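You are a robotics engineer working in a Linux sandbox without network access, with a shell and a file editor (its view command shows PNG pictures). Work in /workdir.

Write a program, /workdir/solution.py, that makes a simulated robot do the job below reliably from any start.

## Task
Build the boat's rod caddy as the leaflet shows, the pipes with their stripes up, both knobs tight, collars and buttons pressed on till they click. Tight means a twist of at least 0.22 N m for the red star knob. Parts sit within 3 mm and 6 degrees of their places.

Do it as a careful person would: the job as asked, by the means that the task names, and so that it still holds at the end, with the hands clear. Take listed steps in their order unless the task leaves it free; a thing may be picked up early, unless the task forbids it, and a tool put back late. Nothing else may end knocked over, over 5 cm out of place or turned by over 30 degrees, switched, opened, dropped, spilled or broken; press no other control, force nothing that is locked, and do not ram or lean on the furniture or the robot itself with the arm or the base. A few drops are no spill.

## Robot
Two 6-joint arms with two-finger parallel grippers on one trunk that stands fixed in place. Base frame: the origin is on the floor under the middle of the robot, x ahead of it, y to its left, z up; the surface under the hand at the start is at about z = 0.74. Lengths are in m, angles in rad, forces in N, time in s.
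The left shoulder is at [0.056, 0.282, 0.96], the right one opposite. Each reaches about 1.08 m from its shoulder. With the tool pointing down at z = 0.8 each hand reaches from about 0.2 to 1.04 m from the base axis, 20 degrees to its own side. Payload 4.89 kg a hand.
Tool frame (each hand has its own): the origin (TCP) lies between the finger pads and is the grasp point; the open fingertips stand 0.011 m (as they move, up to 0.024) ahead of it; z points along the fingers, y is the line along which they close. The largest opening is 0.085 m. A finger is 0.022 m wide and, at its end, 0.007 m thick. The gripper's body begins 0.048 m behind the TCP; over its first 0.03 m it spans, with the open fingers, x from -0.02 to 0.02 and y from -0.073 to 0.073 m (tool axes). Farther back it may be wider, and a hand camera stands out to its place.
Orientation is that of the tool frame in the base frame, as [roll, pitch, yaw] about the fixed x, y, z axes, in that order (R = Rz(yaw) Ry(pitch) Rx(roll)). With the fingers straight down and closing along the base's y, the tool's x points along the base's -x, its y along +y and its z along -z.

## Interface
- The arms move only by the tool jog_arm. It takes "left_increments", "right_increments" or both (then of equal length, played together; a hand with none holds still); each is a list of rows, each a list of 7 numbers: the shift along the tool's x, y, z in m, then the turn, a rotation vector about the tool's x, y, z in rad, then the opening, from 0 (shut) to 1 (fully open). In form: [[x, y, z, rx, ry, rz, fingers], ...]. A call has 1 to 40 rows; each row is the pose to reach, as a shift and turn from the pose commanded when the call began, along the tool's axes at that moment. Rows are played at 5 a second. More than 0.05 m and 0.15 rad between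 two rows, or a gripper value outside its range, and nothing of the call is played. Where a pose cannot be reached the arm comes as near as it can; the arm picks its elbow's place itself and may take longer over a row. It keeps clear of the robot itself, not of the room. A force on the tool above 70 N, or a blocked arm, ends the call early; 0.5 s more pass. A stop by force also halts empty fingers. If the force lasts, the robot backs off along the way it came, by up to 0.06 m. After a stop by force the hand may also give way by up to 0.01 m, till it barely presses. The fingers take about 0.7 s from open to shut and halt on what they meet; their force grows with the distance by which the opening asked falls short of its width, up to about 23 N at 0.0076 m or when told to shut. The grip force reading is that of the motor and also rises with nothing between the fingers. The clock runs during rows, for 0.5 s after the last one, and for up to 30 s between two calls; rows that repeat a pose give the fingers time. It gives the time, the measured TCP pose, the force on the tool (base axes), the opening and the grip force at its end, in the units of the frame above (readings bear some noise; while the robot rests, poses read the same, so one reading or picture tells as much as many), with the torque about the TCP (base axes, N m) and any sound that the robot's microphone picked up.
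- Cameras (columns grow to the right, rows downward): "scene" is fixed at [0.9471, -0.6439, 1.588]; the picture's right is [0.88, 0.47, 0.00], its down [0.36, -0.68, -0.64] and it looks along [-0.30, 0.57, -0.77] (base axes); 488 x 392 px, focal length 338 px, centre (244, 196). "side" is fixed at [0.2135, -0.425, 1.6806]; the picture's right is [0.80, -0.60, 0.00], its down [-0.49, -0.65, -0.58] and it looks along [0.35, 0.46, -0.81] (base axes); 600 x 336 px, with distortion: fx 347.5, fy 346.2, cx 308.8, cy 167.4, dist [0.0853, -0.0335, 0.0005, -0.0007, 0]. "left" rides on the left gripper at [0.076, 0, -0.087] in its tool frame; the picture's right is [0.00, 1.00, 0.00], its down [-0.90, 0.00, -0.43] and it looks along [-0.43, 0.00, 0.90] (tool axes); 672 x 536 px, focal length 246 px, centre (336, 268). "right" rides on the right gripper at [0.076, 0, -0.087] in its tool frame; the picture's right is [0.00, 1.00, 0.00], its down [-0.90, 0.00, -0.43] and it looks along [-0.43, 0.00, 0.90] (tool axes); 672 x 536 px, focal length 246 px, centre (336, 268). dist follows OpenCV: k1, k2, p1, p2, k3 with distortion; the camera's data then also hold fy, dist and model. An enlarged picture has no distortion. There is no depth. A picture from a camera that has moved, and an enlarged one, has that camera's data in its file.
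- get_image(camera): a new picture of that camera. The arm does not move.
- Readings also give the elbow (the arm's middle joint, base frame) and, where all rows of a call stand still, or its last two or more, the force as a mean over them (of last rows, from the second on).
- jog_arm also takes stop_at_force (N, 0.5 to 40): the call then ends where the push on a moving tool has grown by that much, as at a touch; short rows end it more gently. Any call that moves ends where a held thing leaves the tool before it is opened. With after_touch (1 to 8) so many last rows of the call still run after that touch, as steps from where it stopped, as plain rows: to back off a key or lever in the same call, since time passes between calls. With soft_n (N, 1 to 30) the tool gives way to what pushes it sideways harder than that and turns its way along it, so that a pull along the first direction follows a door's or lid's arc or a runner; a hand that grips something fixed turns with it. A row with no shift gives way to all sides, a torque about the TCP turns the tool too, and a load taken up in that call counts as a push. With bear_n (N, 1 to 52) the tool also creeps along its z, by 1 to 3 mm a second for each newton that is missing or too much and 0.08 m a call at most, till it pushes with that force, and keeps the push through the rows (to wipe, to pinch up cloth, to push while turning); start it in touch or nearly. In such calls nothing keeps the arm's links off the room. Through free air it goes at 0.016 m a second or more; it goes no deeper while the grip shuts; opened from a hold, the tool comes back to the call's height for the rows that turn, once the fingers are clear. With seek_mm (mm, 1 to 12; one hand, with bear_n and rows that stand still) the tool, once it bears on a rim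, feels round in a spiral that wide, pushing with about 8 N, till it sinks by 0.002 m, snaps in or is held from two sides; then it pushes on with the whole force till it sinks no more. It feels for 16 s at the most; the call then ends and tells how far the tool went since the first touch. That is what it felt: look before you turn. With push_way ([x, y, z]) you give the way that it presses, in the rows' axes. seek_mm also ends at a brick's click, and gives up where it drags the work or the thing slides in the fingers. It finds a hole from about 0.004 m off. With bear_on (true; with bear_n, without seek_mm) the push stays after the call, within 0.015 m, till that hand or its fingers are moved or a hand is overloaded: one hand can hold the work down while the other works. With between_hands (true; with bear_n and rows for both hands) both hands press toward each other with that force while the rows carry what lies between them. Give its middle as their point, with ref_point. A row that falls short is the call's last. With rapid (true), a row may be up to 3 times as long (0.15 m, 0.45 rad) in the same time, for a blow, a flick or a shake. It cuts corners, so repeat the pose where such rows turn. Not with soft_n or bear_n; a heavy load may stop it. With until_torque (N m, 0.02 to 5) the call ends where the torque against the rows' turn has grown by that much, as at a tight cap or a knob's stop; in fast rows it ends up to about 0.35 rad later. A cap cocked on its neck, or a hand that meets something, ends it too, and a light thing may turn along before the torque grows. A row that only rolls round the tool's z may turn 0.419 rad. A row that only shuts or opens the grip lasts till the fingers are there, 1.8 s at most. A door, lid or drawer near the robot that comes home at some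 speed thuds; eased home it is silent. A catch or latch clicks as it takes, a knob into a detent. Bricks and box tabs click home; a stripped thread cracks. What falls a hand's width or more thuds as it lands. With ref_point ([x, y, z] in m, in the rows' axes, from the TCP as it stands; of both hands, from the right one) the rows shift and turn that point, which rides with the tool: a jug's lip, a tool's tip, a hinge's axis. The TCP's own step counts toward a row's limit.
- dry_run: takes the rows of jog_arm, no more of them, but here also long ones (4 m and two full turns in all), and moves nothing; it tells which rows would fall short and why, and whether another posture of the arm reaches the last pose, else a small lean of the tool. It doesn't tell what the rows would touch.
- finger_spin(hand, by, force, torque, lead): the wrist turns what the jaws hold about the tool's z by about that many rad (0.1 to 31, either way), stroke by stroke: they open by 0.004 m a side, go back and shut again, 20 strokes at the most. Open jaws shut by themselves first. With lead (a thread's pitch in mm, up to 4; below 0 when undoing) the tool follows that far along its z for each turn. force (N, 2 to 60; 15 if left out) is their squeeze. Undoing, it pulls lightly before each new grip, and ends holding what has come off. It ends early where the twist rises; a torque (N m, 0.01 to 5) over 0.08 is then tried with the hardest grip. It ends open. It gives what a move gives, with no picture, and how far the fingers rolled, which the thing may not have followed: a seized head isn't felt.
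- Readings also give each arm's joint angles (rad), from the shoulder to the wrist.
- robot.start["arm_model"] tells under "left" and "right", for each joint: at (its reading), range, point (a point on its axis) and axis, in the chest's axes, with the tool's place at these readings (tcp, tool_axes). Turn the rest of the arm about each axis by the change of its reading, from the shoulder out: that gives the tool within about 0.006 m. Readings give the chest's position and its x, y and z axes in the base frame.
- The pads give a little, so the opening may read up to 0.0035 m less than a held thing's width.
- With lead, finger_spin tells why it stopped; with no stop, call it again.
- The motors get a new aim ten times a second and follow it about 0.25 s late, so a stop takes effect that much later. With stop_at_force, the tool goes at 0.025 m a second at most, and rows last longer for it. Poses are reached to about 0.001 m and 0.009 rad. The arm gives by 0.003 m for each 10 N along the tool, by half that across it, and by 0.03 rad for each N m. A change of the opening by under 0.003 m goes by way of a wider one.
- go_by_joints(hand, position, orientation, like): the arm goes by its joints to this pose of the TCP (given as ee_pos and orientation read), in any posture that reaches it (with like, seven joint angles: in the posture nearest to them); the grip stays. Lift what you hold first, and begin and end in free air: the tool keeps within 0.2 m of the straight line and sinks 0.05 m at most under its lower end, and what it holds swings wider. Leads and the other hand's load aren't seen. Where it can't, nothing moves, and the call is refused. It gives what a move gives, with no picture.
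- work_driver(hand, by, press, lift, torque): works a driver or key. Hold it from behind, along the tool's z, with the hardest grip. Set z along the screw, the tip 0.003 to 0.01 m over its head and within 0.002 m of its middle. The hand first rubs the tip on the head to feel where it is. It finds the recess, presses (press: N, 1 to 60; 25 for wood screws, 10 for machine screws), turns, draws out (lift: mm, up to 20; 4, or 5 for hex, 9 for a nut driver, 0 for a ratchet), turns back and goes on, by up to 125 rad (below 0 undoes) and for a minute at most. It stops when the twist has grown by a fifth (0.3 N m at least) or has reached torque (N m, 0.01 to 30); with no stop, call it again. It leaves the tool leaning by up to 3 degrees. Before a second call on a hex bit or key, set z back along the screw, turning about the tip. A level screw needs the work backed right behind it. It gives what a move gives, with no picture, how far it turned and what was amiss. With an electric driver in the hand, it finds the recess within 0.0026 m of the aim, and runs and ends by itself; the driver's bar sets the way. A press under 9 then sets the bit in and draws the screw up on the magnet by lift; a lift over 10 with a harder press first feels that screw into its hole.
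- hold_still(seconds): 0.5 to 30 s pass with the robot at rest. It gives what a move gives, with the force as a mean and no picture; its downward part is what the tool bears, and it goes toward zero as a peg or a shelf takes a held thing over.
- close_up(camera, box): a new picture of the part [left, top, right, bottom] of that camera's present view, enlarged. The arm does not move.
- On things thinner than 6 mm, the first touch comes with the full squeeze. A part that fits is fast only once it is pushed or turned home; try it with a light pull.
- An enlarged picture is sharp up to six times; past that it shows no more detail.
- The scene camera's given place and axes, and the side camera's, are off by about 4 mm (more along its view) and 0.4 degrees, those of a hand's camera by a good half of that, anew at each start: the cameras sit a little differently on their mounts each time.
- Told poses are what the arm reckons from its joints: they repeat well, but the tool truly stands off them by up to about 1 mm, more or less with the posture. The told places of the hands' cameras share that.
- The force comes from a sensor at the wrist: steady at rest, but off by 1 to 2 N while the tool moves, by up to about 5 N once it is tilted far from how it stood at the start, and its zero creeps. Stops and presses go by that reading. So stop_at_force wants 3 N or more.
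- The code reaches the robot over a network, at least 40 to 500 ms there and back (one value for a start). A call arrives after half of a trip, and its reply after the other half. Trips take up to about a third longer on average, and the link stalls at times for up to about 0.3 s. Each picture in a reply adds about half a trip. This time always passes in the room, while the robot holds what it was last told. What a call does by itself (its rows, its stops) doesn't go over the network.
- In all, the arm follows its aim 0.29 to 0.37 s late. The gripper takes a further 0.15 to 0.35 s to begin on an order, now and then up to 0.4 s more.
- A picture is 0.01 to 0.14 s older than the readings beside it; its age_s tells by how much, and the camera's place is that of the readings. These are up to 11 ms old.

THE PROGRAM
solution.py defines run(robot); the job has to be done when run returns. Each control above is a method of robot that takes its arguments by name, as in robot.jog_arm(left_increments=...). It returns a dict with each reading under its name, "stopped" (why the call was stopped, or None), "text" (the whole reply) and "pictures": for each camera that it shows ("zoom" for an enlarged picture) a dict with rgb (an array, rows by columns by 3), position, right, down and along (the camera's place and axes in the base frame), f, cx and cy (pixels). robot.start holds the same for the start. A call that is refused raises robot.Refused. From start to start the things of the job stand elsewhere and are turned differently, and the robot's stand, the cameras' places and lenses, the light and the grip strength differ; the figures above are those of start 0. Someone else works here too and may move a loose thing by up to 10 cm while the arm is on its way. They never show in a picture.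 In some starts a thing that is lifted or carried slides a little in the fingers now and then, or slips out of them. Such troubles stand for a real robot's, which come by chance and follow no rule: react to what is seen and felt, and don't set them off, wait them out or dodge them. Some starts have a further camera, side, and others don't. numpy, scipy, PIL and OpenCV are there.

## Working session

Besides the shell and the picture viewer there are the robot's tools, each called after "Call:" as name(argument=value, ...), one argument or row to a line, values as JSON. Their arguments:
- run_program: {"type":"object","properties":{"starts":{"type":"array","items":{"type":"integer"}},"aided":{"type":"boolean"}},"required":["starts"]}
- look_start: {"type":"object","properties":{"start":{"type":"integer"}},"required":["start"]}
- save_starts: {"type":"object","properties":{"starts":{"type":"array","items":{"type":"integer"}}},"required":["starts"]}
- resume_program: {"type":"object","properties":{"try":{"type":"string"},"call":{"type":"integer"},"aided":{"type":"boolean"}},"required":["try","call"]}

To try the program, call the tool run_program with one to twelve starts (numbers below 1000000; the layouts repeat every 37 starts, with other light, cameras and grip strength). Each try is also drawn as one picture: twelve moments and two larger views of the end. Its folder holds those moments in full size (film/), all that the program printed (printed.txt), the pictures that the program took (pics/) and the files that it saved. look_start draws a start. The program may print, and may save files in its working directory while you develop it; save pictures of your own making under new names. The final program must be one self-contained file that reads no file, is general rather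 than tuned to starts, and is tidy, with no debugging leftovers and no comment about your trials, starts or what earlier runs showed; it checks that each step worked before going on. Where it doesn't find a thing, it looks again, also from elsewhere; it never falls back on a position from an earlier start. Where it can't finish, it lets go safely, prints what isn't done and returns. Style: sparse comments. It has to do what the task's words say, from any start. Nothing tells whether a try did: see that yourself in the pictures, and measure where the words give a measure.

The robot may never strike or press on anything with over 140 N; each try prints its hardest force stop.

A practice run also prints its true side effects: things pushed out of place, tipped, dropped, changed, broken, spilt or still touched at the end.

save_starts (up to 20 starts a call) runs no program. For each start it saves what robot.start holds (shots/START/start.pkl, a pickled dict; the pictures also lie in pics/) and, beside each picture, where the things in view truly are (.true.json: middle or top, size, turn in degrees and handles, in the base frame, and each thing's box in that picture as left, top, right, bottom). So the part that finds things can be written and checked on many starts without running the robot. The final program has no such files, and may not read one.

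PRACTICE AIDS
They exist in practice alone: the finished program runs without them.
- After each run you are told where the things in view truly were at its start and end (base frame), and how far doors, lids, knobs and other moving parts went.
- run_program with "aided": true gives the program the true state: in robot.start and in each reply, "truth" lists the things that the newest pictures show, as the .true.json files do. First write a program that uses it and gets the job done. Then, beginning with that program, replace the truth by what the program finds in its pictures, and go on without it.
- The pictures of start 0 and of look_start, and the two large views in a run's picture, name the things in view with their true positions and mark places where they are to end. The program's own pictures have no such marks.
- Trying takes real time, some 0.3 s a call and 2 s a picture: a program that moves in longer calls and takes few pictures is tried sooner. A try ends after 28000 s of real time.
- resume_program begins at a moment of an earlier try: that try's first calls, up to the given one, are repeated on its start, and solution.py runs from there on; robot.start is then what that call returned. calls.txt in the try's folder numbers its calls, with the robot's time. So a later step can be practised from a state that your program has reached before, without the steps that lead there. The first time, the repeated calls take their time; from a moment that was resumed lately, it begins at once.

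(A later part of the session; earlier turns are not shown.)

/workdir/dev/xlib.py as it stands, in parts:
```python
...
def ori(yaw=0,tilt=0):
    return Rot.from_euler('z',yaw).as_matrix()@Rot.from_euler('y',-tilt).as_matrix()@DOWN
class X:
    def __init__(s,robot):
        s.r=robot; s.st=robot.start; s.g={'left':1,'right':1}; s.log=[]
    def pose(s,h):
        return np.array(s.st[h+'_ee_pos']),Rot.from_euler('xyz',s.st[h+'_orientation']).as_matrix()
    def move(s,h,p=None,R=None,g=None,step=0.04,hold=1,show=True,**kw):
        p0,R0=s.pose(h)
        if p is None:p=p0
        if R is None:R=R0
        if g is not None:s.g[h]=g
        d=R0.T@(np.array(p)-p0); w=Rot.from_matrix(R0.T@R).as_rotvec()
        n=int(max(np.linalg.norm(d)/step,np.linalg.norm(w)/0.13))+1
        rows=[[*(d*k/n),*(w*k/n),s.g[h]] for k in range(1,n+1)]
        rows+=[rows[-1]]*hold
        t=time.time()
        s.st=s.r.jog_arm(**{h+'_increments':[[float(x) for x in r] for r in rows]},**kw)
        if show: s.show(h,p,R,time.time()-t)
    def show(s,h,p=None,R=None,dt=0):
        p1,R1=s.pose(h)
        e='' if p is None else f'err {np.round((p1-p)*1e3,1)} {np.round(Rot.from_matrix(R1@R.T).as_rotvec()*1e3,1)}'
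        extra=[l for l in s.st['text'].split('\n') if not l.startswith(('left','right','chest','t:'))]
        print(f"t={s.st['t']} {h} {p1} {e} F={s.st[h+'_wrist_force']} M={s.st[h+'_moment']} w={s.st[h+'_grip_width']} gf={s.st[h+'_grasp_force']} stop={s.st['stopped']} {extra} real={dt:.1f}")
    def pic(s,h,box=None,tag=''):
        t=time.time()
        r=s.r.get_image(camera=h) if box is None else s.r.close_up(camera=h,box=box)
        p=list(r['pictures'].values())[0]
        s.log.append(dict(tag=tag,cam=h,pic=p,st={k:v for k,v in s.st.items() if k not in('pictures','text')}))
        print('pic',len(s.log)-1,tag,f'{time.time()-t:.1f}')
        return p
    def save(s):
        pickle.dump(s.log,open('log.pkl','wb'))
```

```bash
cd /workdir; d=$(ls -d runs/* | tail -1); ls $d; cut -c1-200 $d/printed.txt | head -24
```

```text
calls.txt
film
film.png
log.pkl
pics
printed.txt
solution.py
t=1.8 right [ 0.5495 -0.4495  1.0902] err [-0.5  0.5  0.2] [0. 0. 0.] F=[0.3, 0.2, 0.4] M=[-0.03, 0.04, -0.01] w=0.0852 gf=0.1 stop=None [] real=1.4
t=4.4 left [0.7699 0.0502 0.9996] err [-0.1  0.2 -0.4] [-0.6  0.  -1.6] F=[-0.4, 0.1, -0.1] M=[-0.03, -0.04, 0.0] w=0.0852 gf=0.0 stop=None [] real=1.3
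t=5.7 left [0.77   0.0502 1.0005] err [0.  0.2 0.5] [-0.6  0.  -1.6] F=[-0.1, -0.2, -0.6] M=[0.01, -0.02, -0.02] w=0.0852 gf=0.0 stop=None [] real=0.7
pic 0 0 1.5
t=9.4 left [0.7701 0.0503 0.9994] err [ 0.1  0.3 -0.6] [0.  0.6 4.6] F=[-0.1, -0.6, -0.2] M=[0.06, -0.03, 0.0] w=0.0852 gf=0.0 stop=None [] real=2.5
t=10.6 left [0.7703 0.0492 1.0006] err [ 0.3 -0.8  0.6] [0.1 1.6 2.6] F=[0.0, -0.4, -0.3] M=[0.03, -0.03, -0.01] w=0.0852 gf=0.1 stop=None [] real=0.7
pic 1 1.5 1.2
t=13.9 left [0.7704 0.0521 1.    ] err [0.4 2.1 0. ] [  1.9  -5.  -45.4] F=[-0.2, -0.6, 0.2] M=[0.07, -0.04, 0.0] w=0.0852 gf=0.2 stop=None [] real=1.7
t=15.2 left [0.7709 0.0527 0.9998] err [ 0.9  2.7 -0.2] [-11.3   0.  -47.4] F=[-0.4, -0.6, -0.5] M=[0.08, -0.09, 0.0] w=0.0852 gf=0.0 stop=None [] real=0.7
pic 2 2.8 1.3
t=18.7 left [0.77   0.0508 0.9999] err [ 0.   0.8 -0.1] [ 2.6  3.2 -0.4] F=[-0.2, -0.3, -0.4] M=[0.03, -0.05, 0.0] w=0.0852 gf=0.0 stop=None [] real=1.8
t=19.9 left [0.7696 0.0493 0.9998] err [-0.4 -0.7 -0.2] [2.6 3.2 1.6] F=[-0.1, 0.0, 0.0] M=[-0.02, -0.04, 0.0] w=0.0852 gf=0.1 stop=None [] real=1.2
pic 3 1.4 1.0
t=23.4 left [0.7701 0.0496 1.0005] err [ 0.1 -0.4  0.5] [-1.6 -2.  -1.6] F=[-0.7, -0.4, -0.5] M=[0.04, -0.12, 0.0] w=0.0852 gf=0.0 stop=None [] real=1.7
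t=24.7 left [0.7697 0.0505 0.9998] err [-0.3  0.5 -0.2] [-1.6 -2.  -0.4] F=[-0.2, 0.2, -0.3] M=[-0.04, -0.06, 0.02] w=0.0852 gf=0.0 stop=None [] real=0.7
pic 4 0 1.4
t=28.4 left [0.7701 0.0501 1.001 ] err [0.1 0.1 1. ] [ 0.3 -3.6 -0.6] F=[-0.2, -0.5, 0.0] M=[0.06, -0.06, 0.0] w=0.0852 gf=0.0 stop=None [] real=2.5
t=29.6 left [0.77   0.0498 0.9994] err [ 0.  -0.2 -0.6] [ 0.1 -1.6  0.4] F=[-0.3, -0.2, 0.0] M=[0.0, -0.06, 0.01] w=0.0852 gf=0.0 stop=None [] real=0.7
pic 5 -1.5 1.2
t=33.4 left [0.7703 0.0505 0.9293] err [ 0.3  0.5 -0.7] [-3.6  7.   1.6] F=[0.1, -0.4, 0.1] M=[0.05, 0.0, -0.01] w=0.0852 gf=0.0 stop=None [] real=2.2
t=34.6 left [0.7698 0.0494 0.9308] err [-0.2 -0.6  0.8] [1.6 0.  0.4] F=[-0.1, 0.0, 0.2] M=[0.01, -0.03, 0.0] w=0.0852 gf=0.1 stop=None [] real=0.8
pic 6 0 1.4
t=36.7 left [0.8002 0.2008 0.9203] err [0.2 0.8 0.3] [0.6 0.  1.6] F=[0.2, -0.4, -0.2] M=[0.04, -0.02, 0.0] w=0.0852 gf=0.0 stop=None [] real=1.1
pic 7 y0.2 1.4
```

```bash
cd /workdir; cat > dev/mont.py <<'EOF'
import sys,pickle,numpy as np
from PIL import Image,ImageDraw
def montage(ims,out,cols=3,labels=None,scale=1):
    ims=[Image.fromarray(i) if isinstance(i,np.ndarray) else i for i in ims]
    if scale!=1: ims=[i.resize((int(i.width*scale),int(i.height*scale)),Image.LANCZOS) for i in ims]
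    w=max(i.width for i in ims);h=max(i.height for i in ims)
    W=Image.new('RGB',(w*min(cols,len(ims)),h*((len(ims)+cols-1)//cols)))
    for k,i in enumerate(ims):
        W.paste(i,(w*(k%cols),h*(k//cols)))
        if labels: ImageDraw.Draw(W).text((w*(k%cols)+4,h*(k//cols)+4),str(labels[k]),fill=(255,255,0))
    W.save(out)
if __name__=='__main__':
    L=pickle.load(open(sys.argv[1]+'/log.pkl','rb'))
    idx=[int(a) for a in sys.argv[2].split(',')]
    montage([L[i]['pic']['rgb'] for i in idx],'pics/m.png',int(sys.argv[3]) if len(sys.argv)>3 else 3,[f"{i} {L[i]['tag']}" for i in idx],float(sys.argv[4]) if len(sys.argv)>4 else 1)
EOF
python3 dev/mont.py runs/005_start0 0,1,6,7,8,9
```

```text
(no output)
```

View /workdir/pics/m.png

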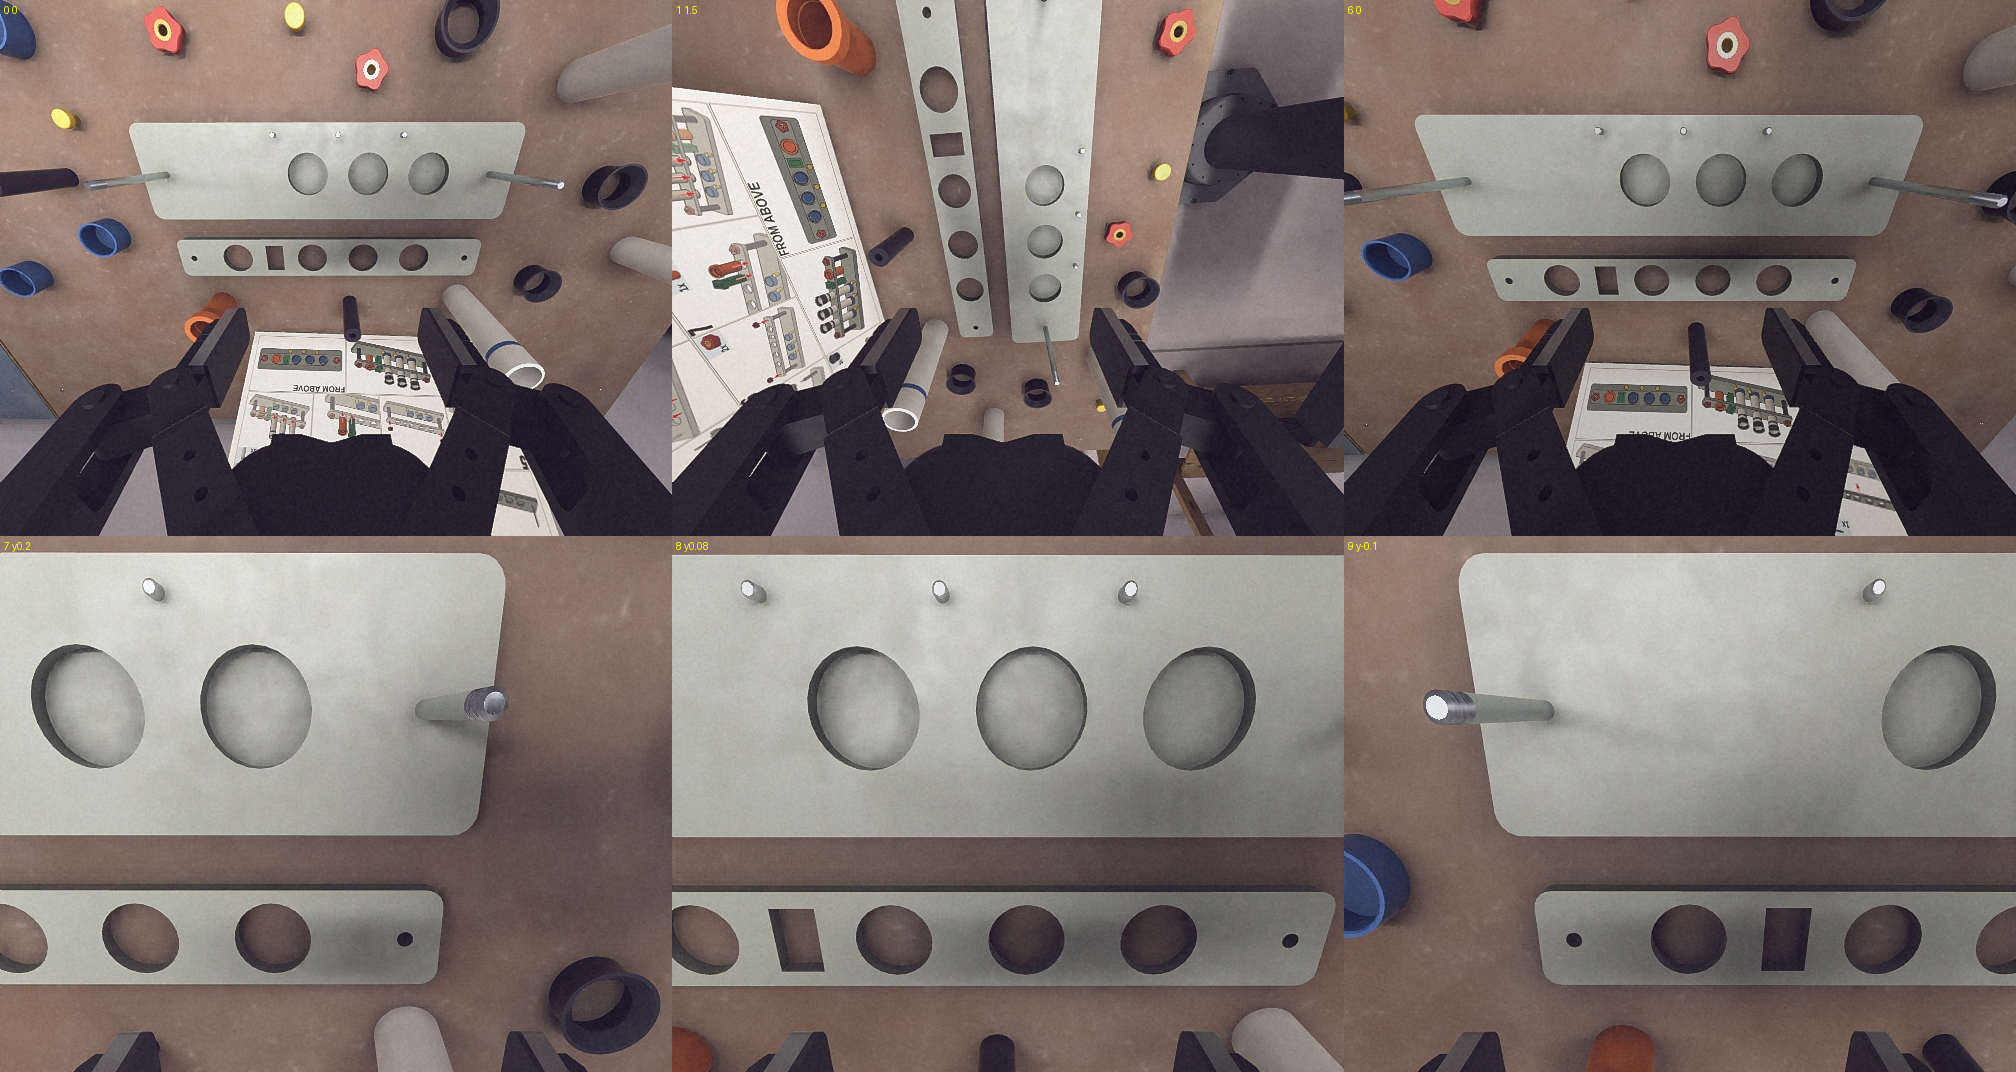

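```bash
cd /workdir; cat > dev/vlib.py <<'EOF'
import numpy as np, cv2
from scipy.spatial.transform import Rotation as Rot
from scipy.optimize import least_squares
from scipy.ndimage import map_coordinates
class V:
    def __init__(s,e,h=None):
        p=e['pic']; h=h or e['cam']; s.rgb=p['rgb']; s.img=cv2.GaussianBlur(p['rgb'].astype(np.float32),(0,0),0.7)
        s.pos=np.array(p['position']); A=np.array([p['right'],p['down'],p['along']]).T
        s.A=Rot.from_matrix(A).as_matrix(); s.f=p['f']; s.c=np.array([p['cx'],p['cy']])-0.5
        if h in('left','right'):
            s.tp=np.array(e['st'][h+'_ee_pos']); s.tR=Rot.from_euler('xyz',e['st'][h+'_orientation']).as_matrix()
    def cam(s,m):
        return s.pos+s.A@m[:3], s.A@Rot.from_rotvec(m[3:6]).as_matrix()
    def proj(s,P,m=np.zeros(6)):
        p,A=s.cam(m); q=(P-p)@A
        return q[...,:2]/q[...,2:]*s.f+s.c
    def back(s,uv,z,m=np.zeros(6)):
        p,A=s.cam(m); uv=np.array(uv,float)
        d=np.concatenate([(uv-s.c)/s.f,np.ones(uv.shape[:-1]+(1,))],-1)@A.T
        return p+d*((z-p[2])/d[...,2:])
def edges(v,uv,n,rng):
    t=np.arange(-rng-1,rng+1.01,0.5)
    xy=(uv[:,None]+n[:,None]*t[None,:,None]).astype(np.float32)
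    pr=cv2.remap(v.img,xy[...,0],xy[...,1],cv2.INTER_LINEAR)
    g=np.linalg.norm(pr[:,2:]-pr[:,:-2],axis=2)
    k=np.argmax(g[:,1:-1]*np.exp(-0.5*(t[2:-2]/rng)**2),1)+1
    i=np.arange(len(uv)); a,b,c=g[i,k-1],g[i,k],g[i,k+1]
    off=t[1:-1][k]+0.5*np.clip(0.5*(a-c)/np.minimum(a-2*b+c,-1e-6),-1,1)
    H,W=v.img.shape[:2]
    ok=(b>5)&(uv[:,0]>rng+2)&(uv[:,0]<W-rng-3)&(uv[:,1]>rng+2)&(uv[:,1]<H-rng-3)
    return uv+n*off[:,None],ok
def circle(x,y,z,r,n=40):
    a=np.arange(n)*2*np.pi/n
    return np.c_[x+r*np.cos(a),y+r*np.sin(a),np.full(n,z)],np.c_[-np.sin(a),np.cos(a),np.zeros(n)]
def seg(a,b,n):
    a,b=np.array(a,float),np.array(b,float)
    return a+(b-a)*np.linspace(0,1,n)[:,None],np.tile((b-a)/np.linalg.norm(b-a),(n,1))
def rect(x,y,z,hx,hy,cut,nx,ny):
    return [seg((x+s*hx,y-hy+cut,z),(x+s*hx,y+hy-cut,z),ny) for s in(-1,1)]+[seg((x-hx+cut,y+s*hy,z),(x+hx-cut,y+s*hy,z),nx) for s in(-1,1)]
def place(parts,x,y,yaw):
    R=Rot.from_euler('z',yaw).as_matrix()
    return np.vstack([p for p,t in parts])@R.T+[x,y,0],np.vstack([t for p,t in parts])@R.T
EOF
cat > dev/geo0.py <<'EOF'
import sys; sys.path.insert(0,'dev')
from vlib import *
import pickle
L=pickle.load(open('runs/005_start0/log.pkl','rb'))
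np.set_printoptions(precision=4,suppress=True)
v=V(L[6]); print(v.tR.T@(v.pos-v.tp), v.tR.T@v.A, v.f, V(L[7]).f, V(L[7]).c)
for z in (0.756,):
  print(v.back([[72,115],[578,115],[118,236],[545,236],[301,180],[377,180],[453,180],[254,131],[339,131],[425,131],[122,181],[530,181]],z))
print(v.back([[165,281],[218,280],[263,280],[308,280],[369,280],[430,280],[491,281],[251,267],[276,294]],0.752))
EOF
python3 dev/geo0.py
```

```text
[ 0.0757  0.0011 -0.0864] [[ 0.0015 -0.9026 -0.4305]
 [ 1.      0.0017 -0.0001]
 [ 0.0008 -0.4305  0.9026]] 246.3 492.6 [335.5 415.5]
[[ 0.6659 -0.1884  0.756 ]
 [ 0.665   0.2706  0.756 ]
 [ 0.7804 -0.19    0.756 ]
 [ 0.7796  0.2828  0.756 ]
 [ 0.7213  0.0159  0.756 ]
 [ 0.7212  0.0923  0.756 ]
 [ 0.7211  0.1686  0.756 ]
 [ 0.6783 -0.0252  0.756 ]
 [ 0.6781  0.0537  0.756 ]
 [ 0.678   0.1337  0.756 ]
 [ 0.7226 -0.1642  0.756 ]
 [ 0.7219  0.2464  0.756 ]]
[[ 0.8392 -0.1579  0.752 ]
 [ 0.8377 -0.0928  0.752 ]
 [ 0.8377 -0.0378  0.752 ]
 [ 0.8376  0.0172  0.752 ]
 [ 0.8375  0.0917  0.752 ]
 [ 0.8373  0.1664  0.752 ]
 [ 0.8386  0.2414  0.752 ]
 [ 0.8201 -0.0499  0.752 ]
 [ 0.8576 -0.024   0.752 ]]
```

```bash
cd /workdir; cat > dev/geo1.py <<'EOF'
import sys; sys.path.insert(0,'dev')
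from vlib import *
import pickle
from mont import montage
L=pickle.load(open('runs/005_start0/log.pkl','rb'))
np.set_printoptions(precision=2,suppress=True,linewidth=150)
Vs=[V(e) for e in L[:10]]
P=dict(bx=722,by=42,ba=0,bz=758,bhx=57.5,bhy=230,s0=125,s1=50,s2=-25,sr=24.7,sx=0,yx=837,yy=42,ya=0,yhx=29,yhy=220,h0=125,h1=50,h2=-25,h3=-135,hr=21.5,h3r=21.5,er=4.6,ey=200,ry=-79,rhx=20,rhy=13,m0=0,m1=0,m2=0,m3=0,m4=0,m5=0)
keys=list(P); x=np.array([P[k] for k in keys],float)
x=np.r_[x,np.zeros(6*len(Vs))]
def model(x):
    p=dict(zip(keys,x/1000))
    g=lambda k:p[k]
    b=rect(0,0,g('bz'),g('bhx'),g('bhy'),.014,12,50)+[circle(g('sx'),g(k),g('bz'),g('sr')) for k in('s0','s1','s2')]
    z=.752
    y=rect(0,0,z,g('yhx'),g('yhy'),.012,8,50)+[circle(0,g(k),z,g('hr')) for k in('h0','h1','h2')]+[circle(0,g('h3'),z,g('h3r'))]+[circle(0,s*g('ey'),z,g('er'),20) for s in(-1,1)]+rect(0,g('ry'),z,g('rhx'),g('rhy'),.002,10,8)
    B=place(b,g('bx'),g('by'),g('ba'));Y=place(y,g('yx'),g('yy'),g('ya'))
    return np.vstack([B[0],Y[0]]),np.vstack([B[1],Y[1]])
n=len(keys)
def mm(x,i): return (x[n-6:n]+x[n+6*i:n+6*i+6])/1000
for rng in (5,4,3,2,1.5,1.5):
    M,T=model(x); obs=[]
    for i,v in enumerate(Vs):
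        m=mm(x,i); uv=v.proj(M,m); t=v.proj(M+T*1e-4,m)-uv; t/=np.linalg.norm(t,axis=1)[:,None]; nn=t[:,::-1]*[1,-1]
        q,ok=edges(v,uv,nn,rng*(v.f/246)**.5); obs.append((q[ok],nn[ok],ok))
    def res(x):
        M,T=model(x)
        return np.concatenate([((v.proj(M[ok],mm(x,i))-q)*nn).sum(1) for i,(v,(q,nn,ok)) in enumerate(zip(Vs,obs))]+[x[n:]*0.5])
    r=least_squares(res,x,loss='cauchy',f_scale=rng/6,max_nfev=10); x=r.x
    print(rng,np.median(abs(r.fun)))
print({k:round(float(a),2) for k,a in zip(keys,x)}); print(x[n:].reshape(-1,6))
pickle.dump(x,open('dev/geo1.pkl','wb'))
p=dict(zip(keys,x))
def tri(obs):
    f=lambda P:np.concatenate([Vs[i].proj(P,mm(x,i))-uv for i,uv in obs])
    r=least_squares(f,[.72,0,.77]); R=Rot.from_euler('z',p['ba']/1000).as_matrix()
    print((r.x*1000-[p['bx'],p['by'],0])@R, r.fun)
def blob(i,u,v,rad=7):
    g=Vs[i].img.mean(2)[v-rad:v+rad+1,u-rad:u+rad+1]; m=g>(g.max()-22); ys,xs=np.nonzero(m); return (i,np.array([xs.mean()+u-rad,ys.mean()+v-rad]))
tri([blob(7,148,50),blob(8,459,52)]); tri([blob(8,75,52),blob(9,534,51)]); tri([blob(8,267,52),blob(6,339,131,3),blob(1,406,214,2)])
tri([blob(0,561,185,4),blob(6,658,202,5),blob(1,385,382,2),(7,np.array([494,167]))])
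tri([blob(9,93,171,14),(0,np.array([88,186]))])
EOF
python3 dev/geo1.py
```

```text
5 0.1294784896281495
4 0.10123711629693169
3 0.09883342311759659
2 0.09508877194725116
1.5 0.09364659051999541
1.5 0.09425683549161594
{'bx': 720.31, 'by': 42.52, 'ba': -0.82, 'bz': 761.91, 'bhx': 56.02, 'bhy': 229.92, 's0': 124.9, 's1': 49.97, 's2': -24.92, 'sr': 24.81, 'sx': 0.06, 'yx': 837.24, 'yy': 42.39, 'ya': -0.86, 'yhx': 29.11, 'yhy': 219.91, 'h0': 124.92, 'h1': 50.0, 'h2': -24.9, 'h3': -134.8, 'hr': 21.44, 'h3r': 21.44, 'er': 4.29, 'ey': 199.87, 'ry': -79.88, 'rhx': 19.5, 'rhy': 12.49, 'm0': 1.12, 'm1': -0.7, 'm2': -1.24, 'm3': 0.29, 'm4': -0.0, 'm5': 2.38}
[[ 0.02  0.05 -0.    0.1   0.11  0.34]
 [-0.04  0.04 -0.31 -1.05 -0.2   0.08]
 [ 0.06  0.01  0.03 -0.18 -0.81 -0.89]
 [ 0.03 -0.07 -0.22 -0.99 -0.17 -0.09]
 [-0.08  0.32  0.22  1.25  0.67  0.25]
 [-0.27 -0.17  0.12  0.38  0.1  -0.1 ]
 [ 0.19 -0.14  0.11 -0.36 -0.17  0.16]
 [-0.02 -0.02 -0.09  0.09  0.31  0.08]
 [ 0.03  0.1   0.09  0.77 -0.19 -0.25]
 [ 0.05 -0.04 -0.02 -0.03  0.24 -0.15]]
[-42.86  87.47 772.21] [-0.    0.08  0.   -0.08]
[-42.92 -62.37 771.91] [ 0.   -0.13 -0.    0.12]
[-42.91  12.57 772.29] [-0.04 -0.    0.05 -0.09 -0.17  0.06]
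[ -0.02 199.98 869.76] [-0.04 -0.13 -0.01  0.12 -0.19  0.08  0.   -0.05]
[   0.01 -200.57  868.4 ] [ 0.03  0.1  -0.11 -0.35]
```

```bash
cd /workdir; cat > dev/t.py <<'EOF'
import sys; sys.path.insert(0,'dev')
from vlib import *
import pickle
L=pickle.load(open('runs/005_start0/log.pkl','rb'))
np.set_printoptions(precision=4,suppress=True,linewidth=150)
for e in L[:10]:
    v=V(e); print(v.tR.T@(v.pos-v.tp), (v.tR.T@v.A)[:,2], e['pic']['age_s'], e['st']['left_joint angles'])
import glob
for s in range(20):
    d=pickle.load(open(f'shots/{s}/start.pkl','rb'))
    for h in('left','right'):
        v=V(dict(pic=d['pictures'][h],cam=h,st=d)); 
        if s<3: print(s,h,v.tR.T@(v.pos-v.tp), (v.tR.T@v.A)[:,2],[k for k in d['pictures'][h] if k!='rgb'])
        assert 'dist' not in d['pictures'][h]
EOF
python3 dev/t.py
cat > dev/e2.py <<'EOF'
def run(robot):
    x=X(robot)
    h='left'
    def still(n,p,R):
        for i in range(n):
            x.st=robot.hold_still(seconds=0.5); x.show(h,p,R)
    def inc(rows,p,R):
        x.st=robot.jog_arm(left_increments=rows); x.show(h,p,R)
    R=ori(0);p=np.array([0.75,0.1,0.95])
    x.move(h,p,R,hold=0); still(3,p,R)
    p0=x.pose(h)[0]
    for k in range(1,5):
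        inc([[0,0.0003,0,0,0,0,1]],p0,R); still(1,p0,R)
    for k in range(1,4):
        inc([[0,-0.0003,0,0,0,0,1]],p0,R); still(1,p0,R)
    inc([[0,0,0.02,0,0,0,1]],p0,R); still(2,p0,R)
    inc([[0,0,-0.02,0,0,0,1]],p0,R); still(2,p0,R)
    inc([[0,0,0.002*k,0,0,0,1] for k in range(1,11)],p0,R); still(2,p0,R)
    inc([[0,0,0,0,0,0,1]],p0,R)
    print(robot.dry_run(left_increments=[[-0.1,0,0,0,0,0,1],[-0.4,0,0,0,0,0,1]]))
EOF
cat dev/xlib.py dev/e2.py > solution.py
```

```text
[ 0.0755  0.001  -0.0862] [-0.4308  0.0003  0.9024] 0.025 [0.312, 0.775, 0.0, 0.848, 1.625, 1.571, 0.311]
[ 0.0744 -0.0002 -0.0861] [-0.4296 -0.      0.903 ] 0.043 [0.312, 0.78, 0.0, 0.841, 1.62, 1.571, 1.817]
[ 0.0756 -0.0012 -0.0865] [-0.4306  0.0006  0.9025] 0.023 [0.305, 0.773, 0.0, 0.857, 1.63, 1.56, 3.058]
[ 0.0746  0.0001 -0.0863] [-0.43   -0.0004  0.9028] 0.017 [0.314, 0.778, 0.0, 0.843, 1.618, 1.573, 1.714]
[ 0.0753  0.0013 -0.0864] [-0.4302 -0.0009  0.9027] 0.045 [0.311, 0.773, 0.0, 0.855, 1.63, 1.569, 0.311]
[ 0.0769  0.0006 -0.0866] [-0.4309  0.0011  0.9024] 0.039 [0.312, 0.777, 0.0, 0.85, 1.628, 1.571, -1.187]
[ 0.0757  0.0011 -0.0864] [-0.4305 -0.0001  0.9026] 0.031 [0.314, 0.805, 0.0, 0.977, 1.782, 1.573, 0.314]
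[ 0.0754  0.0009 -0.0864] [-0.4305  0.0003  0.9026] 0.032 [0.113, 0.735, 0.0, 1.127, 1.864, 1.571, 0.115]
[ 0.0755  0.0013 -0.0866] [-0.4301 -0.0001  0.9028] 0.024 [0.267, 0.85, 0.0, 0.923, 1.773, 1.573, 0.267]
[ 0.0755  0.0012 -0.0866] [-0.4308 -0.0001  0.9025] 0.016 [0.464, 1.286, 0.0, 0.075, 1.368, 1.571, 0.464]
0 left [ 0.0755  0.001  -0.0864] [-0.4309  0.0003  0.9024] ['position', 'right', 'down', 'along', 'f', 'cx', 'cy', 'age_s']
0 right [ 0.0749 -0.0003 -0.0883] [-0.4307 -0.0002  0.9025] ['position', 'right', 'down', 'along', 'f', 'cx', 'cy', 'age_s']
1 left [ 0.0756 -0.0013 -0.0866] [-0.4303  0.001   0.9027] ['position', 'right', 'down', 'along', 'f', 'cx', 'cy', 'age_s']
1 right [ 0.0766  0.0001 -0.0882] [-0.4298 -0.0008  0.9029] ['position', 'right', 'down', 'along', 'f', 'cx', 'cy', 'age_s']
2 left [ 0.0752  0.0006 -0.0867] [-0.4301 -0.0006  0.9028] ['position', 'right', 'down', 'along', 'f', 'cx', 'cy', 'age_s']
2 right [ 0.0753 -0.0005 -0.0882] [-0.4299 -0.0003  0.9029] ['position', 'right', 'down', 'along', 'f', 'cx', 'cy', 'age_s']
```

Call:
run_program(
  starts=[0],
  aided=true,
)

```text
start 0: the program ran to its end; ended at 34 s after 29 calls; force stops 0; side effects: none; picture: runs/006_start0/film.png
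truly, at the start (base frame, m): blue butt cup middle [0.577, -0.296, 0.754], turned 98.0 degrees; white rod pipe middle [0.622, 0.328, 0.822], turned 57.0 degrees; blue butt cup middle [0.869, -0.422, 0.754], turned 109.0 degrees; white rod pipe middle [0.829, 0.488, 0.822], turned -104.0 degrees; blue butt cup middle [0.804, -0.274, 0.754], turned -9.0 degrees; white rod pipe middle [0.91, 0.248, 0.822], turned 105.0 degrees; black post middle [0.921, 0.074, 0.782], turned 5.0 degrees; black post middle [0.725, -0.303, 0.782], turned -154.0 degrees; holed yoke board middle [0.837, 0.042, 0.746], turned -90.0 degrees; green pliers sheath middle [0.628, -0.412, 0.78], turned -50.0 degrees; orange lure cup middle [0.923, -0.136, 0.776], turned 74.0 degrees; flared collar middle [0.575, 0.182, 0.753], turned -59.0 degrees; yellow leash button middle [0.605, 0.461, 0.749], turned -142.0 degrees; flared collar middle [0.736, 0.41, 0.753], turned 59.0 degrees; yellow leash button middle [0.571, 0.011, 0.749], turned 60.0 degrees; flared collar middle [0.878, 0.361, 0.753], turned 73.0 degrees
truly, at the end (base frame, m): blue butt cup middle [0.577, -0.296, 0.754], turned 98.0 degrees; white rod pipe middle [0.622, 0.328, 0.822], turned 57.0 degrees; blue butt cup middle [0.869, -0.422, 0.754], turned 109.0 degrees; white rod pipe middle [0.829, 0.488, 0.822], turned -104.0 degrees; blue butt cup middle [0.804, -0.274, 0.754], turned -9.0 degrees; white rod pipe middle [0.91, 0.248, 0.822], turned 105.0 degrees; black post middle [0.921, 0.074, 0.782], turned 5.0 degrees; black post middle [0.725, -0.303, 0.782], turned -154.0 degrees; holed yoke board middle [0.837, 0.042, 0.746], turned -90.0 degrees; green pliers sheath middle [0.628, -0.412, 0.78], turned -50.0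 degrees; orange lure cup middle [0.923, -0.136, 0.776], turned 74.0 degrees; flared collar middle [0.575, 0.182, 0.753], turned -59.0 degrees; yellow leash button middle [0.605, 0.461, 0.749], turned -142.0 degrees; flared collar middle [0.736, 0.41, 0.753], turned 59.0 degrees; yellow leash button middle [0.571, 0.011, 0.749], turned 60.0 degrees; flared collar middle [0.878, 0.361, 0.753], turned 73.0 degrees
rt': 'row 2 (row 2: joint 3 at its end (1 is at the shoulder); short by 0.249 m and 0.0 rad; no clear posture reaches the last pose from here)', 'truth': [{'name': 'blue butt cup', 'centre': [0.577, -0.296, 0.754], 'size': [0.048, 0.048, 0.028], 'yaw': 98.0, 'tilt': 0, 'foot_top_z': [0.74, 0.768]}, {'name': 'white rod pipe', 'centre': [0.622, 0.328, 0.822], 'size': [0.041, 0.041, 0.165], 'yaw': 57.0, 'tilt': 0, 'foot_top_z': [0.74, 0.905]}, {'name': 'blue butt cup', 'centre': [0.869, -0.422, 0.754], 'size': [0.048, 0.048, 0.028], 'yaw': 109.0, 'tilt': 0, 'foot_top_z': [0.74, 0.768]}, {'name': 'white rod pipe', 'centre': [0.829, 0.488, 0.822], 'size': [0.041, 0.041, 0.165], 'yaw': -104.0, 'tilt': 0, 'foot_top_z': [0.74, 0.905]}, {'name': 'blue butt cup', 'centre': [0.804, -0.274, 0.754], 'size': [0.048, 0.048, 0.028], 'yaw': -9.0, 'tilt': 0, 'foot_top_z': [0.74, 0.768]}, {'name': 'white rod pipe', 'centre': [0.91, 0.248, 0.822], 'size': [0.041, 0.041, 0.165], 'yaw': 105.0, 'tilt': 0, 'foot_top_z': [0.74, 0.905]}, {'name': 'black post', 'centre': [0.921, 0.074, 0.782], 'size': [0.023, 0.024, 0.085], 'yaw': 5.0, 'tilt': 0, 'foot_top_z': [0.74, 0.825]}, {'name': 'black post', 'centre': [0.725, -0.303, 0.782], 'size': [0.023, 0.024, 0.085], 'yaw': -154.0, 'tilt': 0, 'foot_top_z': [0.74, 0.825]}, {'name': 'holed yoke board', 'centre': [0.837, 0.042, 0.746], 'size': [0.44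, 0.058, 0.012], 'yaw': -90.0, 'tilt': 0, 'foot_top_z': [0.74, 0.752]}, {'name': 'green pliers sheath', 'centre': [0.628, -0.412, 0.78], 'size': [0.032, 0.046, 0.08], 'yaw': -50.0, 'tilt': 0, 'foot_top_z': [0.74, 0.82]}, {'name': 'orange lure cup', 'centre': [0.923, -0.136, 0.776], 'size': [0.05, 0.05, 0.073], 'yaw': 74.0, 'tilt': 0, 'foot_top_z': [0.74, 0.813]}, {'name': 'flared collar', 'centre': [0.575, 0.182, 0.753], 'size': [0.054, 0.054, 0.027], 'yaw': -59.0, 'tilt': 0, 'foot_top_z': [0.74, 0.767]}, {'name': 'yellow leash button', 'centre': [0.605, 0.461, 0.749], 'size': [0.02, 0.02, 0.018], 'yaw': -142.0, 'tilt': 0, 'foot_top_z': [0.74, 0.758]}, {'name': 'flared collar', 'centre': [0.736, 0.41, 0.753], 'size': [0.054, 0.054, 0.027], 'yaw': 59.0, 'tilt': 0, 'foot_top_z': [0.74, 0.767]}, {'name': 'yellow leash button', 'centre': [0.571, 0.011, 0.749], 'size': [0.02, 0.02, 0.018], 'yaw': 60.0, 'tilt': 0, 'foot_top_z': [0.74, 0.758]}, {'name': 'flared collar', 'centre': [0.878, 0.361, 0.753], 'size': [0.054, 0.054, 0.027], 'yaw': 73.0, 'tilt': 0, 'foot_top_z': [0.74, 0.767]}], 'pictures': {}}
```

```bash
cd /workdir; d=$(ls -d runs/* | tail -1); sed 's/ F=.*//' $d/printed.txt | cut -c1-900
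```

```text
t=2.0 left [0.7495 0.1001 0.95  ] err [-0.5  0.1  0. ] [ 1.6  2.  -1.6]
t=3.2 left [0.7495 0.1003 0.95  ] err [-0.5  0.3  0. ] [-0.6  0.  -1.6]
t=4.4 left [0.7495 0.1003 0.95  ] err [-0.5  0.3  0. ] [-0.6  0.  -1.6]
t=5.6 left [0.7495 0.1003 0.95  ] err [-0.5  0.3  0. ] [-0.6  0.  -1.6]
t=6.6 left [0.7495 0.1003 0.95  ] err [0. 0. 0.] [-0.6  0.  -1.6]
t=7.8 left [0.7495 0.1003 0.95  ] err [0. 0. 0.] [-0.6  0.  -1.6]
t=8.8 left [0.7503 0.1009 0.9499] err [ 0.8  0.6 -0.1] [-0.6  0.  -1.6]
t=10.0 left [0.7503 0.1008 0.95  ] err [0.8 0.5 0. ] [-0.6  0.  -1.6]
t=11.0 left [0.7502 0.1016 0.9501] err [0.7 1.3 0.1] [-0.6  0.  -1.6]
t=12.2 left [0.7503 0.1014 0.95  ] err [0.8 1.1 0. ] [-0.6  0.  -1.6]
t=13.3 left [0.7503 0.1014 0.95  ] err [0.8 1.1 0. ] [-0.6  0.  -1.6]
t=14.4 left [0.7503 0.1014 0.95  ] err [0.8 1.1 0. ] [-0.6  0.  -1.6]
t=15.5 left [0.7503 0.1014 0.95  ] err [0.8 1.1 0. ] [-0.6  0.  -1.6]
t=16.6 left [0.7503 0.1014 0.95  ] err [0.8 1.1 0. ] [-0.6  0.  -1.6]
t=17.8 left [0.7503 0.1014 0.95  ] err [0.8 1.1 0. ] [-0.6  0.  -1.6]
t=18.9 left [0.7503 0.1014 0.95  ] err [0.8 1.1 0. ] [-0.6  0.  -1.6]
t=20.0 left [0.7503 0.1014 0.95  ] err [0.8 1.1 0. ] [-0.6  0.  -1.6]
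t=21.2 left [0.7503 0.1014 0.95  ] err [0.8 1.1 0. ] [-0.6  0.  -1.6]
t=22.2 left [0.7498 0.1002 0.93  ] err [  0.3  -0.1 -20. ] [-0.6  0.  -1.6]
t=23.4 left [0.7497 0.1002 0.9301] err [  0.2  -0.1 -19.9] [-0.6  0.  -1.6]
t=24.6 left [0.7497 0.1002 0.93  ] err [  0.2  -0.1 -20. ] [-0.6  0.  -1.6]
t=25.6 left [0.75   0.1006 0.9497] err [ 0.5  0.3 -0.3] [-0.6  0.  -1.6]
t=26.8 left [0.75   0.1006 0.9499] err [ 0.5  0.3 -0.1] [-0.6  0.  -1.6]
t=28.0 left [0.75   0.1006 0.9498] err [ 0.5  0.3 -0.2] [-0.6  0.  -1.6]
t=30.8 left [0.75   0.1005 0.9303] err [  0.5   0.2 -19.7] [-0.6  0.  -1.6]
t=32.0 left [0.7499 0.1006 0.9302] err [  0.4   0.3 -19.8] [-0.6  0.  -1.6]
t=33.2 left [0.75   0.1006 0.9302] err [  0.5   0.3 -19.8] [-0.6  0.  -1.6]
t=34.2 left [0.7499 0.1006 0.9302] err [  0.4   0.3 -19.8] [-0.6  0.  -1.6]
{'stopped': None, 'text': 'left hand would fall short: row 2 (row 2: joint 3 at its end (1 is at the shoulder); short by 0.249 m and 0.0 rad; no clear posture reaches the last pose from here)', 'left hand would fall short': 'row 2 (row 2: joint 3 at its end (1 is at the shoulder); short by 0.249 m and 0.0 rad; no clear posture reaches the last pose from here)', 'truth': [{'name': 'blue butt cup', 'centre': [0.577, -0.296, 0.754], 'size': [0.048, 0.048, 0.028], 'yaw': 98.0, 'tilt': 0, 'foot_top_z': [0.74, 0.768]}, {'name': 'white rod pipe', 'centre': [0.622, 0.328, 0.822], 'size': [0.041, 0.041, 0.165], 'yaw': 57.0, 'tilt': 0, 'foot_top_z': [0.74, 0.905]}, {'name': 'blue butt cup', 'centre': [0.869, -0.422, 0.754], 'size': [0.048, 0.048, 0.028], 'yaw': 109.0, 'tilt': 0, 'foot_top_z': [0.74, 0.768]}, {'name': 'white rod pipe', 'centre': [0.829, 0.488, 0.822], 'size': [0.041, 0.041, 0.165],
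```

```bash
cd /workdir; cat > dev/t.py <<'EOF'
import sys; sys.path.insert(0,'dev')
from vlib import *
import pickle
from mont import montage
from PIL import Image
L=pickle.load(open('runs/005_start0/log.pkl','rb'))
np.set_printoptions(precision=4,suppress=True,linewidth=150)
x=pickle.load(open('dev/geo1.pkl','rb')); n=len(x)-60
mm=lambda i:(x[n-6:n]+x[n+6*i:n+6*i+6])/1000
Vs=[V(e) for e in L[:10]]
def tri(obs):
    f=lambda P:np.concatenate([Vs[i].proj(P,mm(i))-uv for i,uv in obs])
    r=least_squares(f,[.72,0,.77]); print(r.x,r.fun)
tri([(0,(163,30)),(1,(506,32))]); tri([(0,(371,69)),(1,(447,234)),(6,(383,45))])
# leaflet
import json
def load(p):
    j=json.load(open(p+'.json')); j['rgb']=np.array(Image.open(p+'.png').convert('RGB')); return V(dict(pic=j,cam='x'))
a=load('runs/003_start0/pics/002_left'); b=load('runs/004_start0/pics/002_left')
print(a.back([[671-413,535-353],[671-192,535-346]],0.742))
def pb(X,Y):
    X=1791-X;Y=1429-Y
    return np.array([190+X/5.6,100+Y/5.583])
for pa,q in(((671-418,535-190),pb(1746,152)),((671-192,535-188),pb(162,136)),((671-413,535-353),pb(1721,1306))):
    r=least_squares(lambda P:np.r_[a.proj(P)-pa,b.proj(P)-q],[1.1,0,.9]); print(r.x,r.fun)
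montage([L[10]['pic']['rgb'],L[11]['pic']['rgb']],'pics/m.png',2,scale=1.5)
EOF
python3 dev/t.py
```

```text
[ 0.5823 -0.1231  0.7566] [-0.2021 -0.1235 -0.2113  0.1178]
[0.614  0.0915 0.7534] [ 0.0756 -0.0191 -0.0415  0.0597 -0.0947 -0.0102]
[[ 0.9829 -0.0918  0.742 ]
 [ 0.9969  0.3253  0.742 ]]
[ 1.1436 -0.1027  1.0013] [-0.1216  0.3875  0.0952 -0.3081]
[1.2105 0.3607 0.988 ] [-0.55   -0.1367  0.4529  0.1114]
[ 0.9852 -0.0932  0.7399] [-0.2569  0.2297  0.2024 -0.1822]
```

View /workdir/pics/m.png

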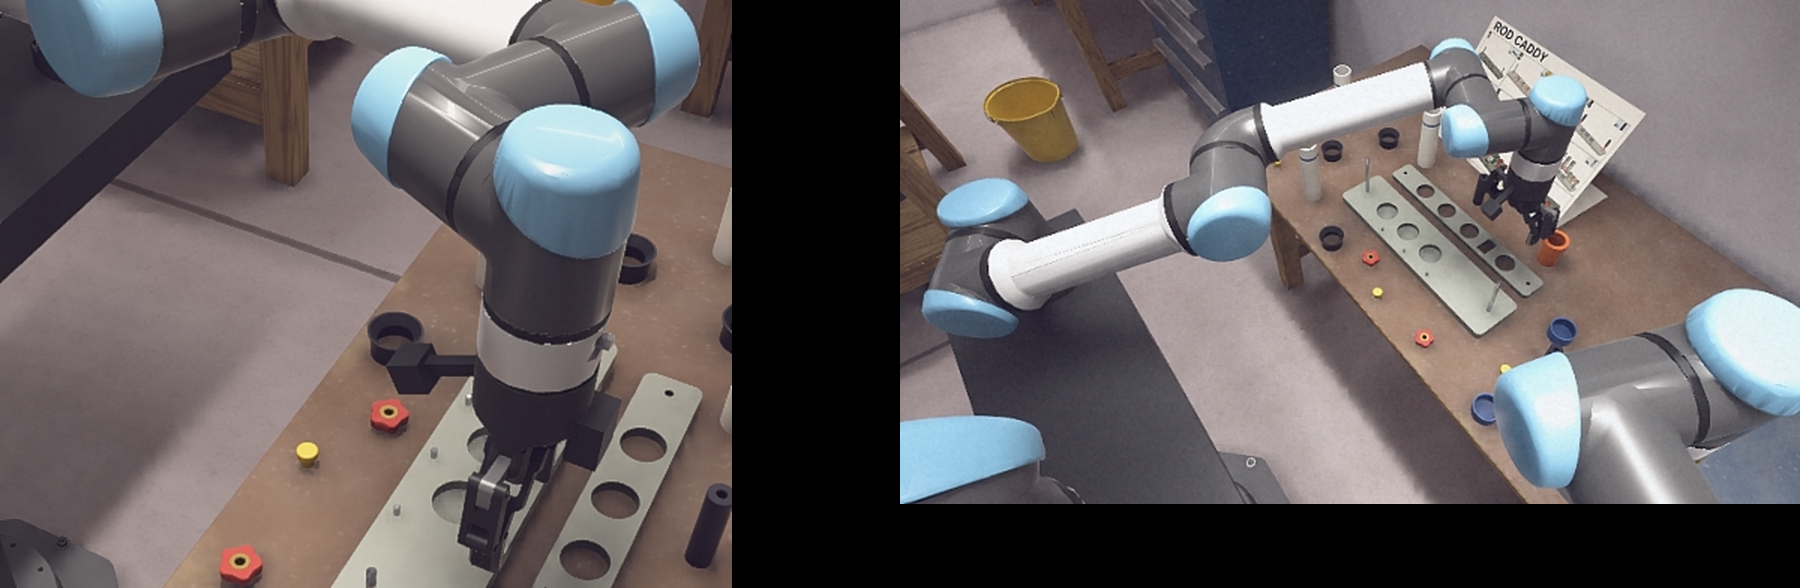

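```bash
cd /workdir; python3 - <<'EOF'
s=open('dev/xlib.py').read()
s=s.replace("s.log=[]","s.log=[]; s.cmd={h:s.pose(h) for h in('left','right')}")
s=s.replace("        p0,R0=s.pose(h)\n","        p0,R0=s.cmd[h]\n")
s=s.replace("        if show: s.show","        s.cmd[h]=(np.array(p,float),R) if not(s.st['stopped'] or 'bear_n' in kw or 'soft_n' in kw) else s.pose(h)\n        if show: s.show")
s=s.replace("""print(f"t={s.st['t']} {h} {p1}""","""print(f"#{s.n()} {h[0]} {p1}""").replace(""" real={dt:.1f}")""",""" ")""")
s=s.replace("    def save(s):","    def n(s): return s.r._n\n    def save(s):")
s=s.replace("print('pic',len(s.log)-1,tag,f'{time.time()-t:.1f}')","print('pic',len(s.log)-1,tag)")
s+='''
def tip(w): return 0.011+np.sqrt(0.0575**2-(w/2-0.0055)**2)-0.044
def B(x,y): return np.array([0.7203+x+0.0008*y,0.0425+y-0.0008*x])
BOX=[168,120,504,388]
def pick(x,h,xy,ztip,w,yaw=0,tag='',lift=0.93):
    R=ori(yaw); z=ztip+tip(w); g=min(1,(w+0.02)/0.085)
    x.move(h,[*xy,max(lift,z+0.06)],R,g=g,show=False)
    x.move(h,[*xy,z+0.05],R,show=False); x.pic(h,BOX,tag+' above')
    x.move(h,[*xy,z],R,show=False)
    x.move(h,g=0,hold=2); x.pic(h,BOX,tag+' shut')
    off=x.pose(h)[0]-[*xy,0.74]
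    x.move(h,[*xy,lift],R)
    return off
'''
open('dev/xlib.py','w').write(s)
EOF
cat > dev/e3.py <<'EOF'
def run(robot):
    x=X(robot)
    x.move('right',[0.55,-0.45,1.09],show=False)
    h='left'
    off=pick(x,h,[0.571,0.011],0.744,0.02,tag='button')
    t=np.r_[B(-0.043,0.0125),0.762]+off*[0,0,1]
    x.move(h,t+[0,0,0.1],show=False); x.move(h,t+[0,0,0.02]); x.pic(h,BOX,'button hover')
    x.move(h,t+[0,0,-0.002],stop_at_force=5,step=0.002)
    x.move(h,bear_n=10,hold=6)
    x.move(h,bear_n=20,hold=6)
    x.move(h,bear_n=30,hold=6)
    x.move(h,g=0.45,hold=2); x.move(h,t+[0,0,0.04]); x.pic(h,BOX,'button done')
    x.move(h,[0.6,0.1,1.0],show=False)
    # side views of the gripper
    x.move(h,[0.6,0.1,1.0],g=0.4,show=False)
    x.move('right',[0.6,-0.12,1.12],Rot.from_euler('z',np.pi/2).as_matrix()@ori(0,1.1),show=False); x.pic('right',tag='gripper')
    x.move(h,[0.6,0.1,1.0],ori(1.57),show=False); x.pic('right',tag='gripper')
    x.move(h,[0.55,0.45,1.05],ori(0),show=False)
    h='right'
    x.move(h,[0.6,-0.2,1.05],ori(0),show=False)
    off=pick(x,h,[0.804,-0.274],0.756,0.048,tag='cup',lift=0.93)
    t=np.r_[B(0,-0.025),0.762]+off*[0,0,1]
    x.move(h,t+[0,0,0.14],show=False); x.move(h,t+[0,0,0.015]); x.pic(h,BOX,'cup hover')
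    x.move(h,t+[0,0,-0.015],stop_at_force=5,step=0.002)
    x.move(h,bear_n=10,hold=6)
    x.move(h,g=0.8,hold=2); x.move(h,t+[0,0,0.04]); x.pic(h,BOX,'cup done')
    x.move(h,t+[0,0,0.15],show=False)
    off=pick(x,h,[0.725,-0.303],0.795,0.023,tag='post',lift=0.99)
    t=np.r_[B(0,-0.2),0.762]+off*[0,0,1]
    x.move(h,t+[0,0,0.14],show=False); x.move(h,t+[0,0,0.118]); x.pic(h,BOX,'post hover')
    x.move(h,t+[0,0,0.08],stop_at_force=5,step=0.002)
    if x.st['stopped']:
        x.move(h,bear_n=8,seek_mm=4,hold=3)
    x.move(h,x.pose(h)[0]*[1,1,0]+[0,0,t[2]-0.002],stop_at_force=8,step=0.005)
    x.move(h,g=0.5,hold=2); x.move(h,t+[0,0,0.08]); x.pic(h,BOX,'post done')
    x.save()
EOF
cat dev/xlib.py dev/e3.py > solution.py
```

```text
(no output)
```

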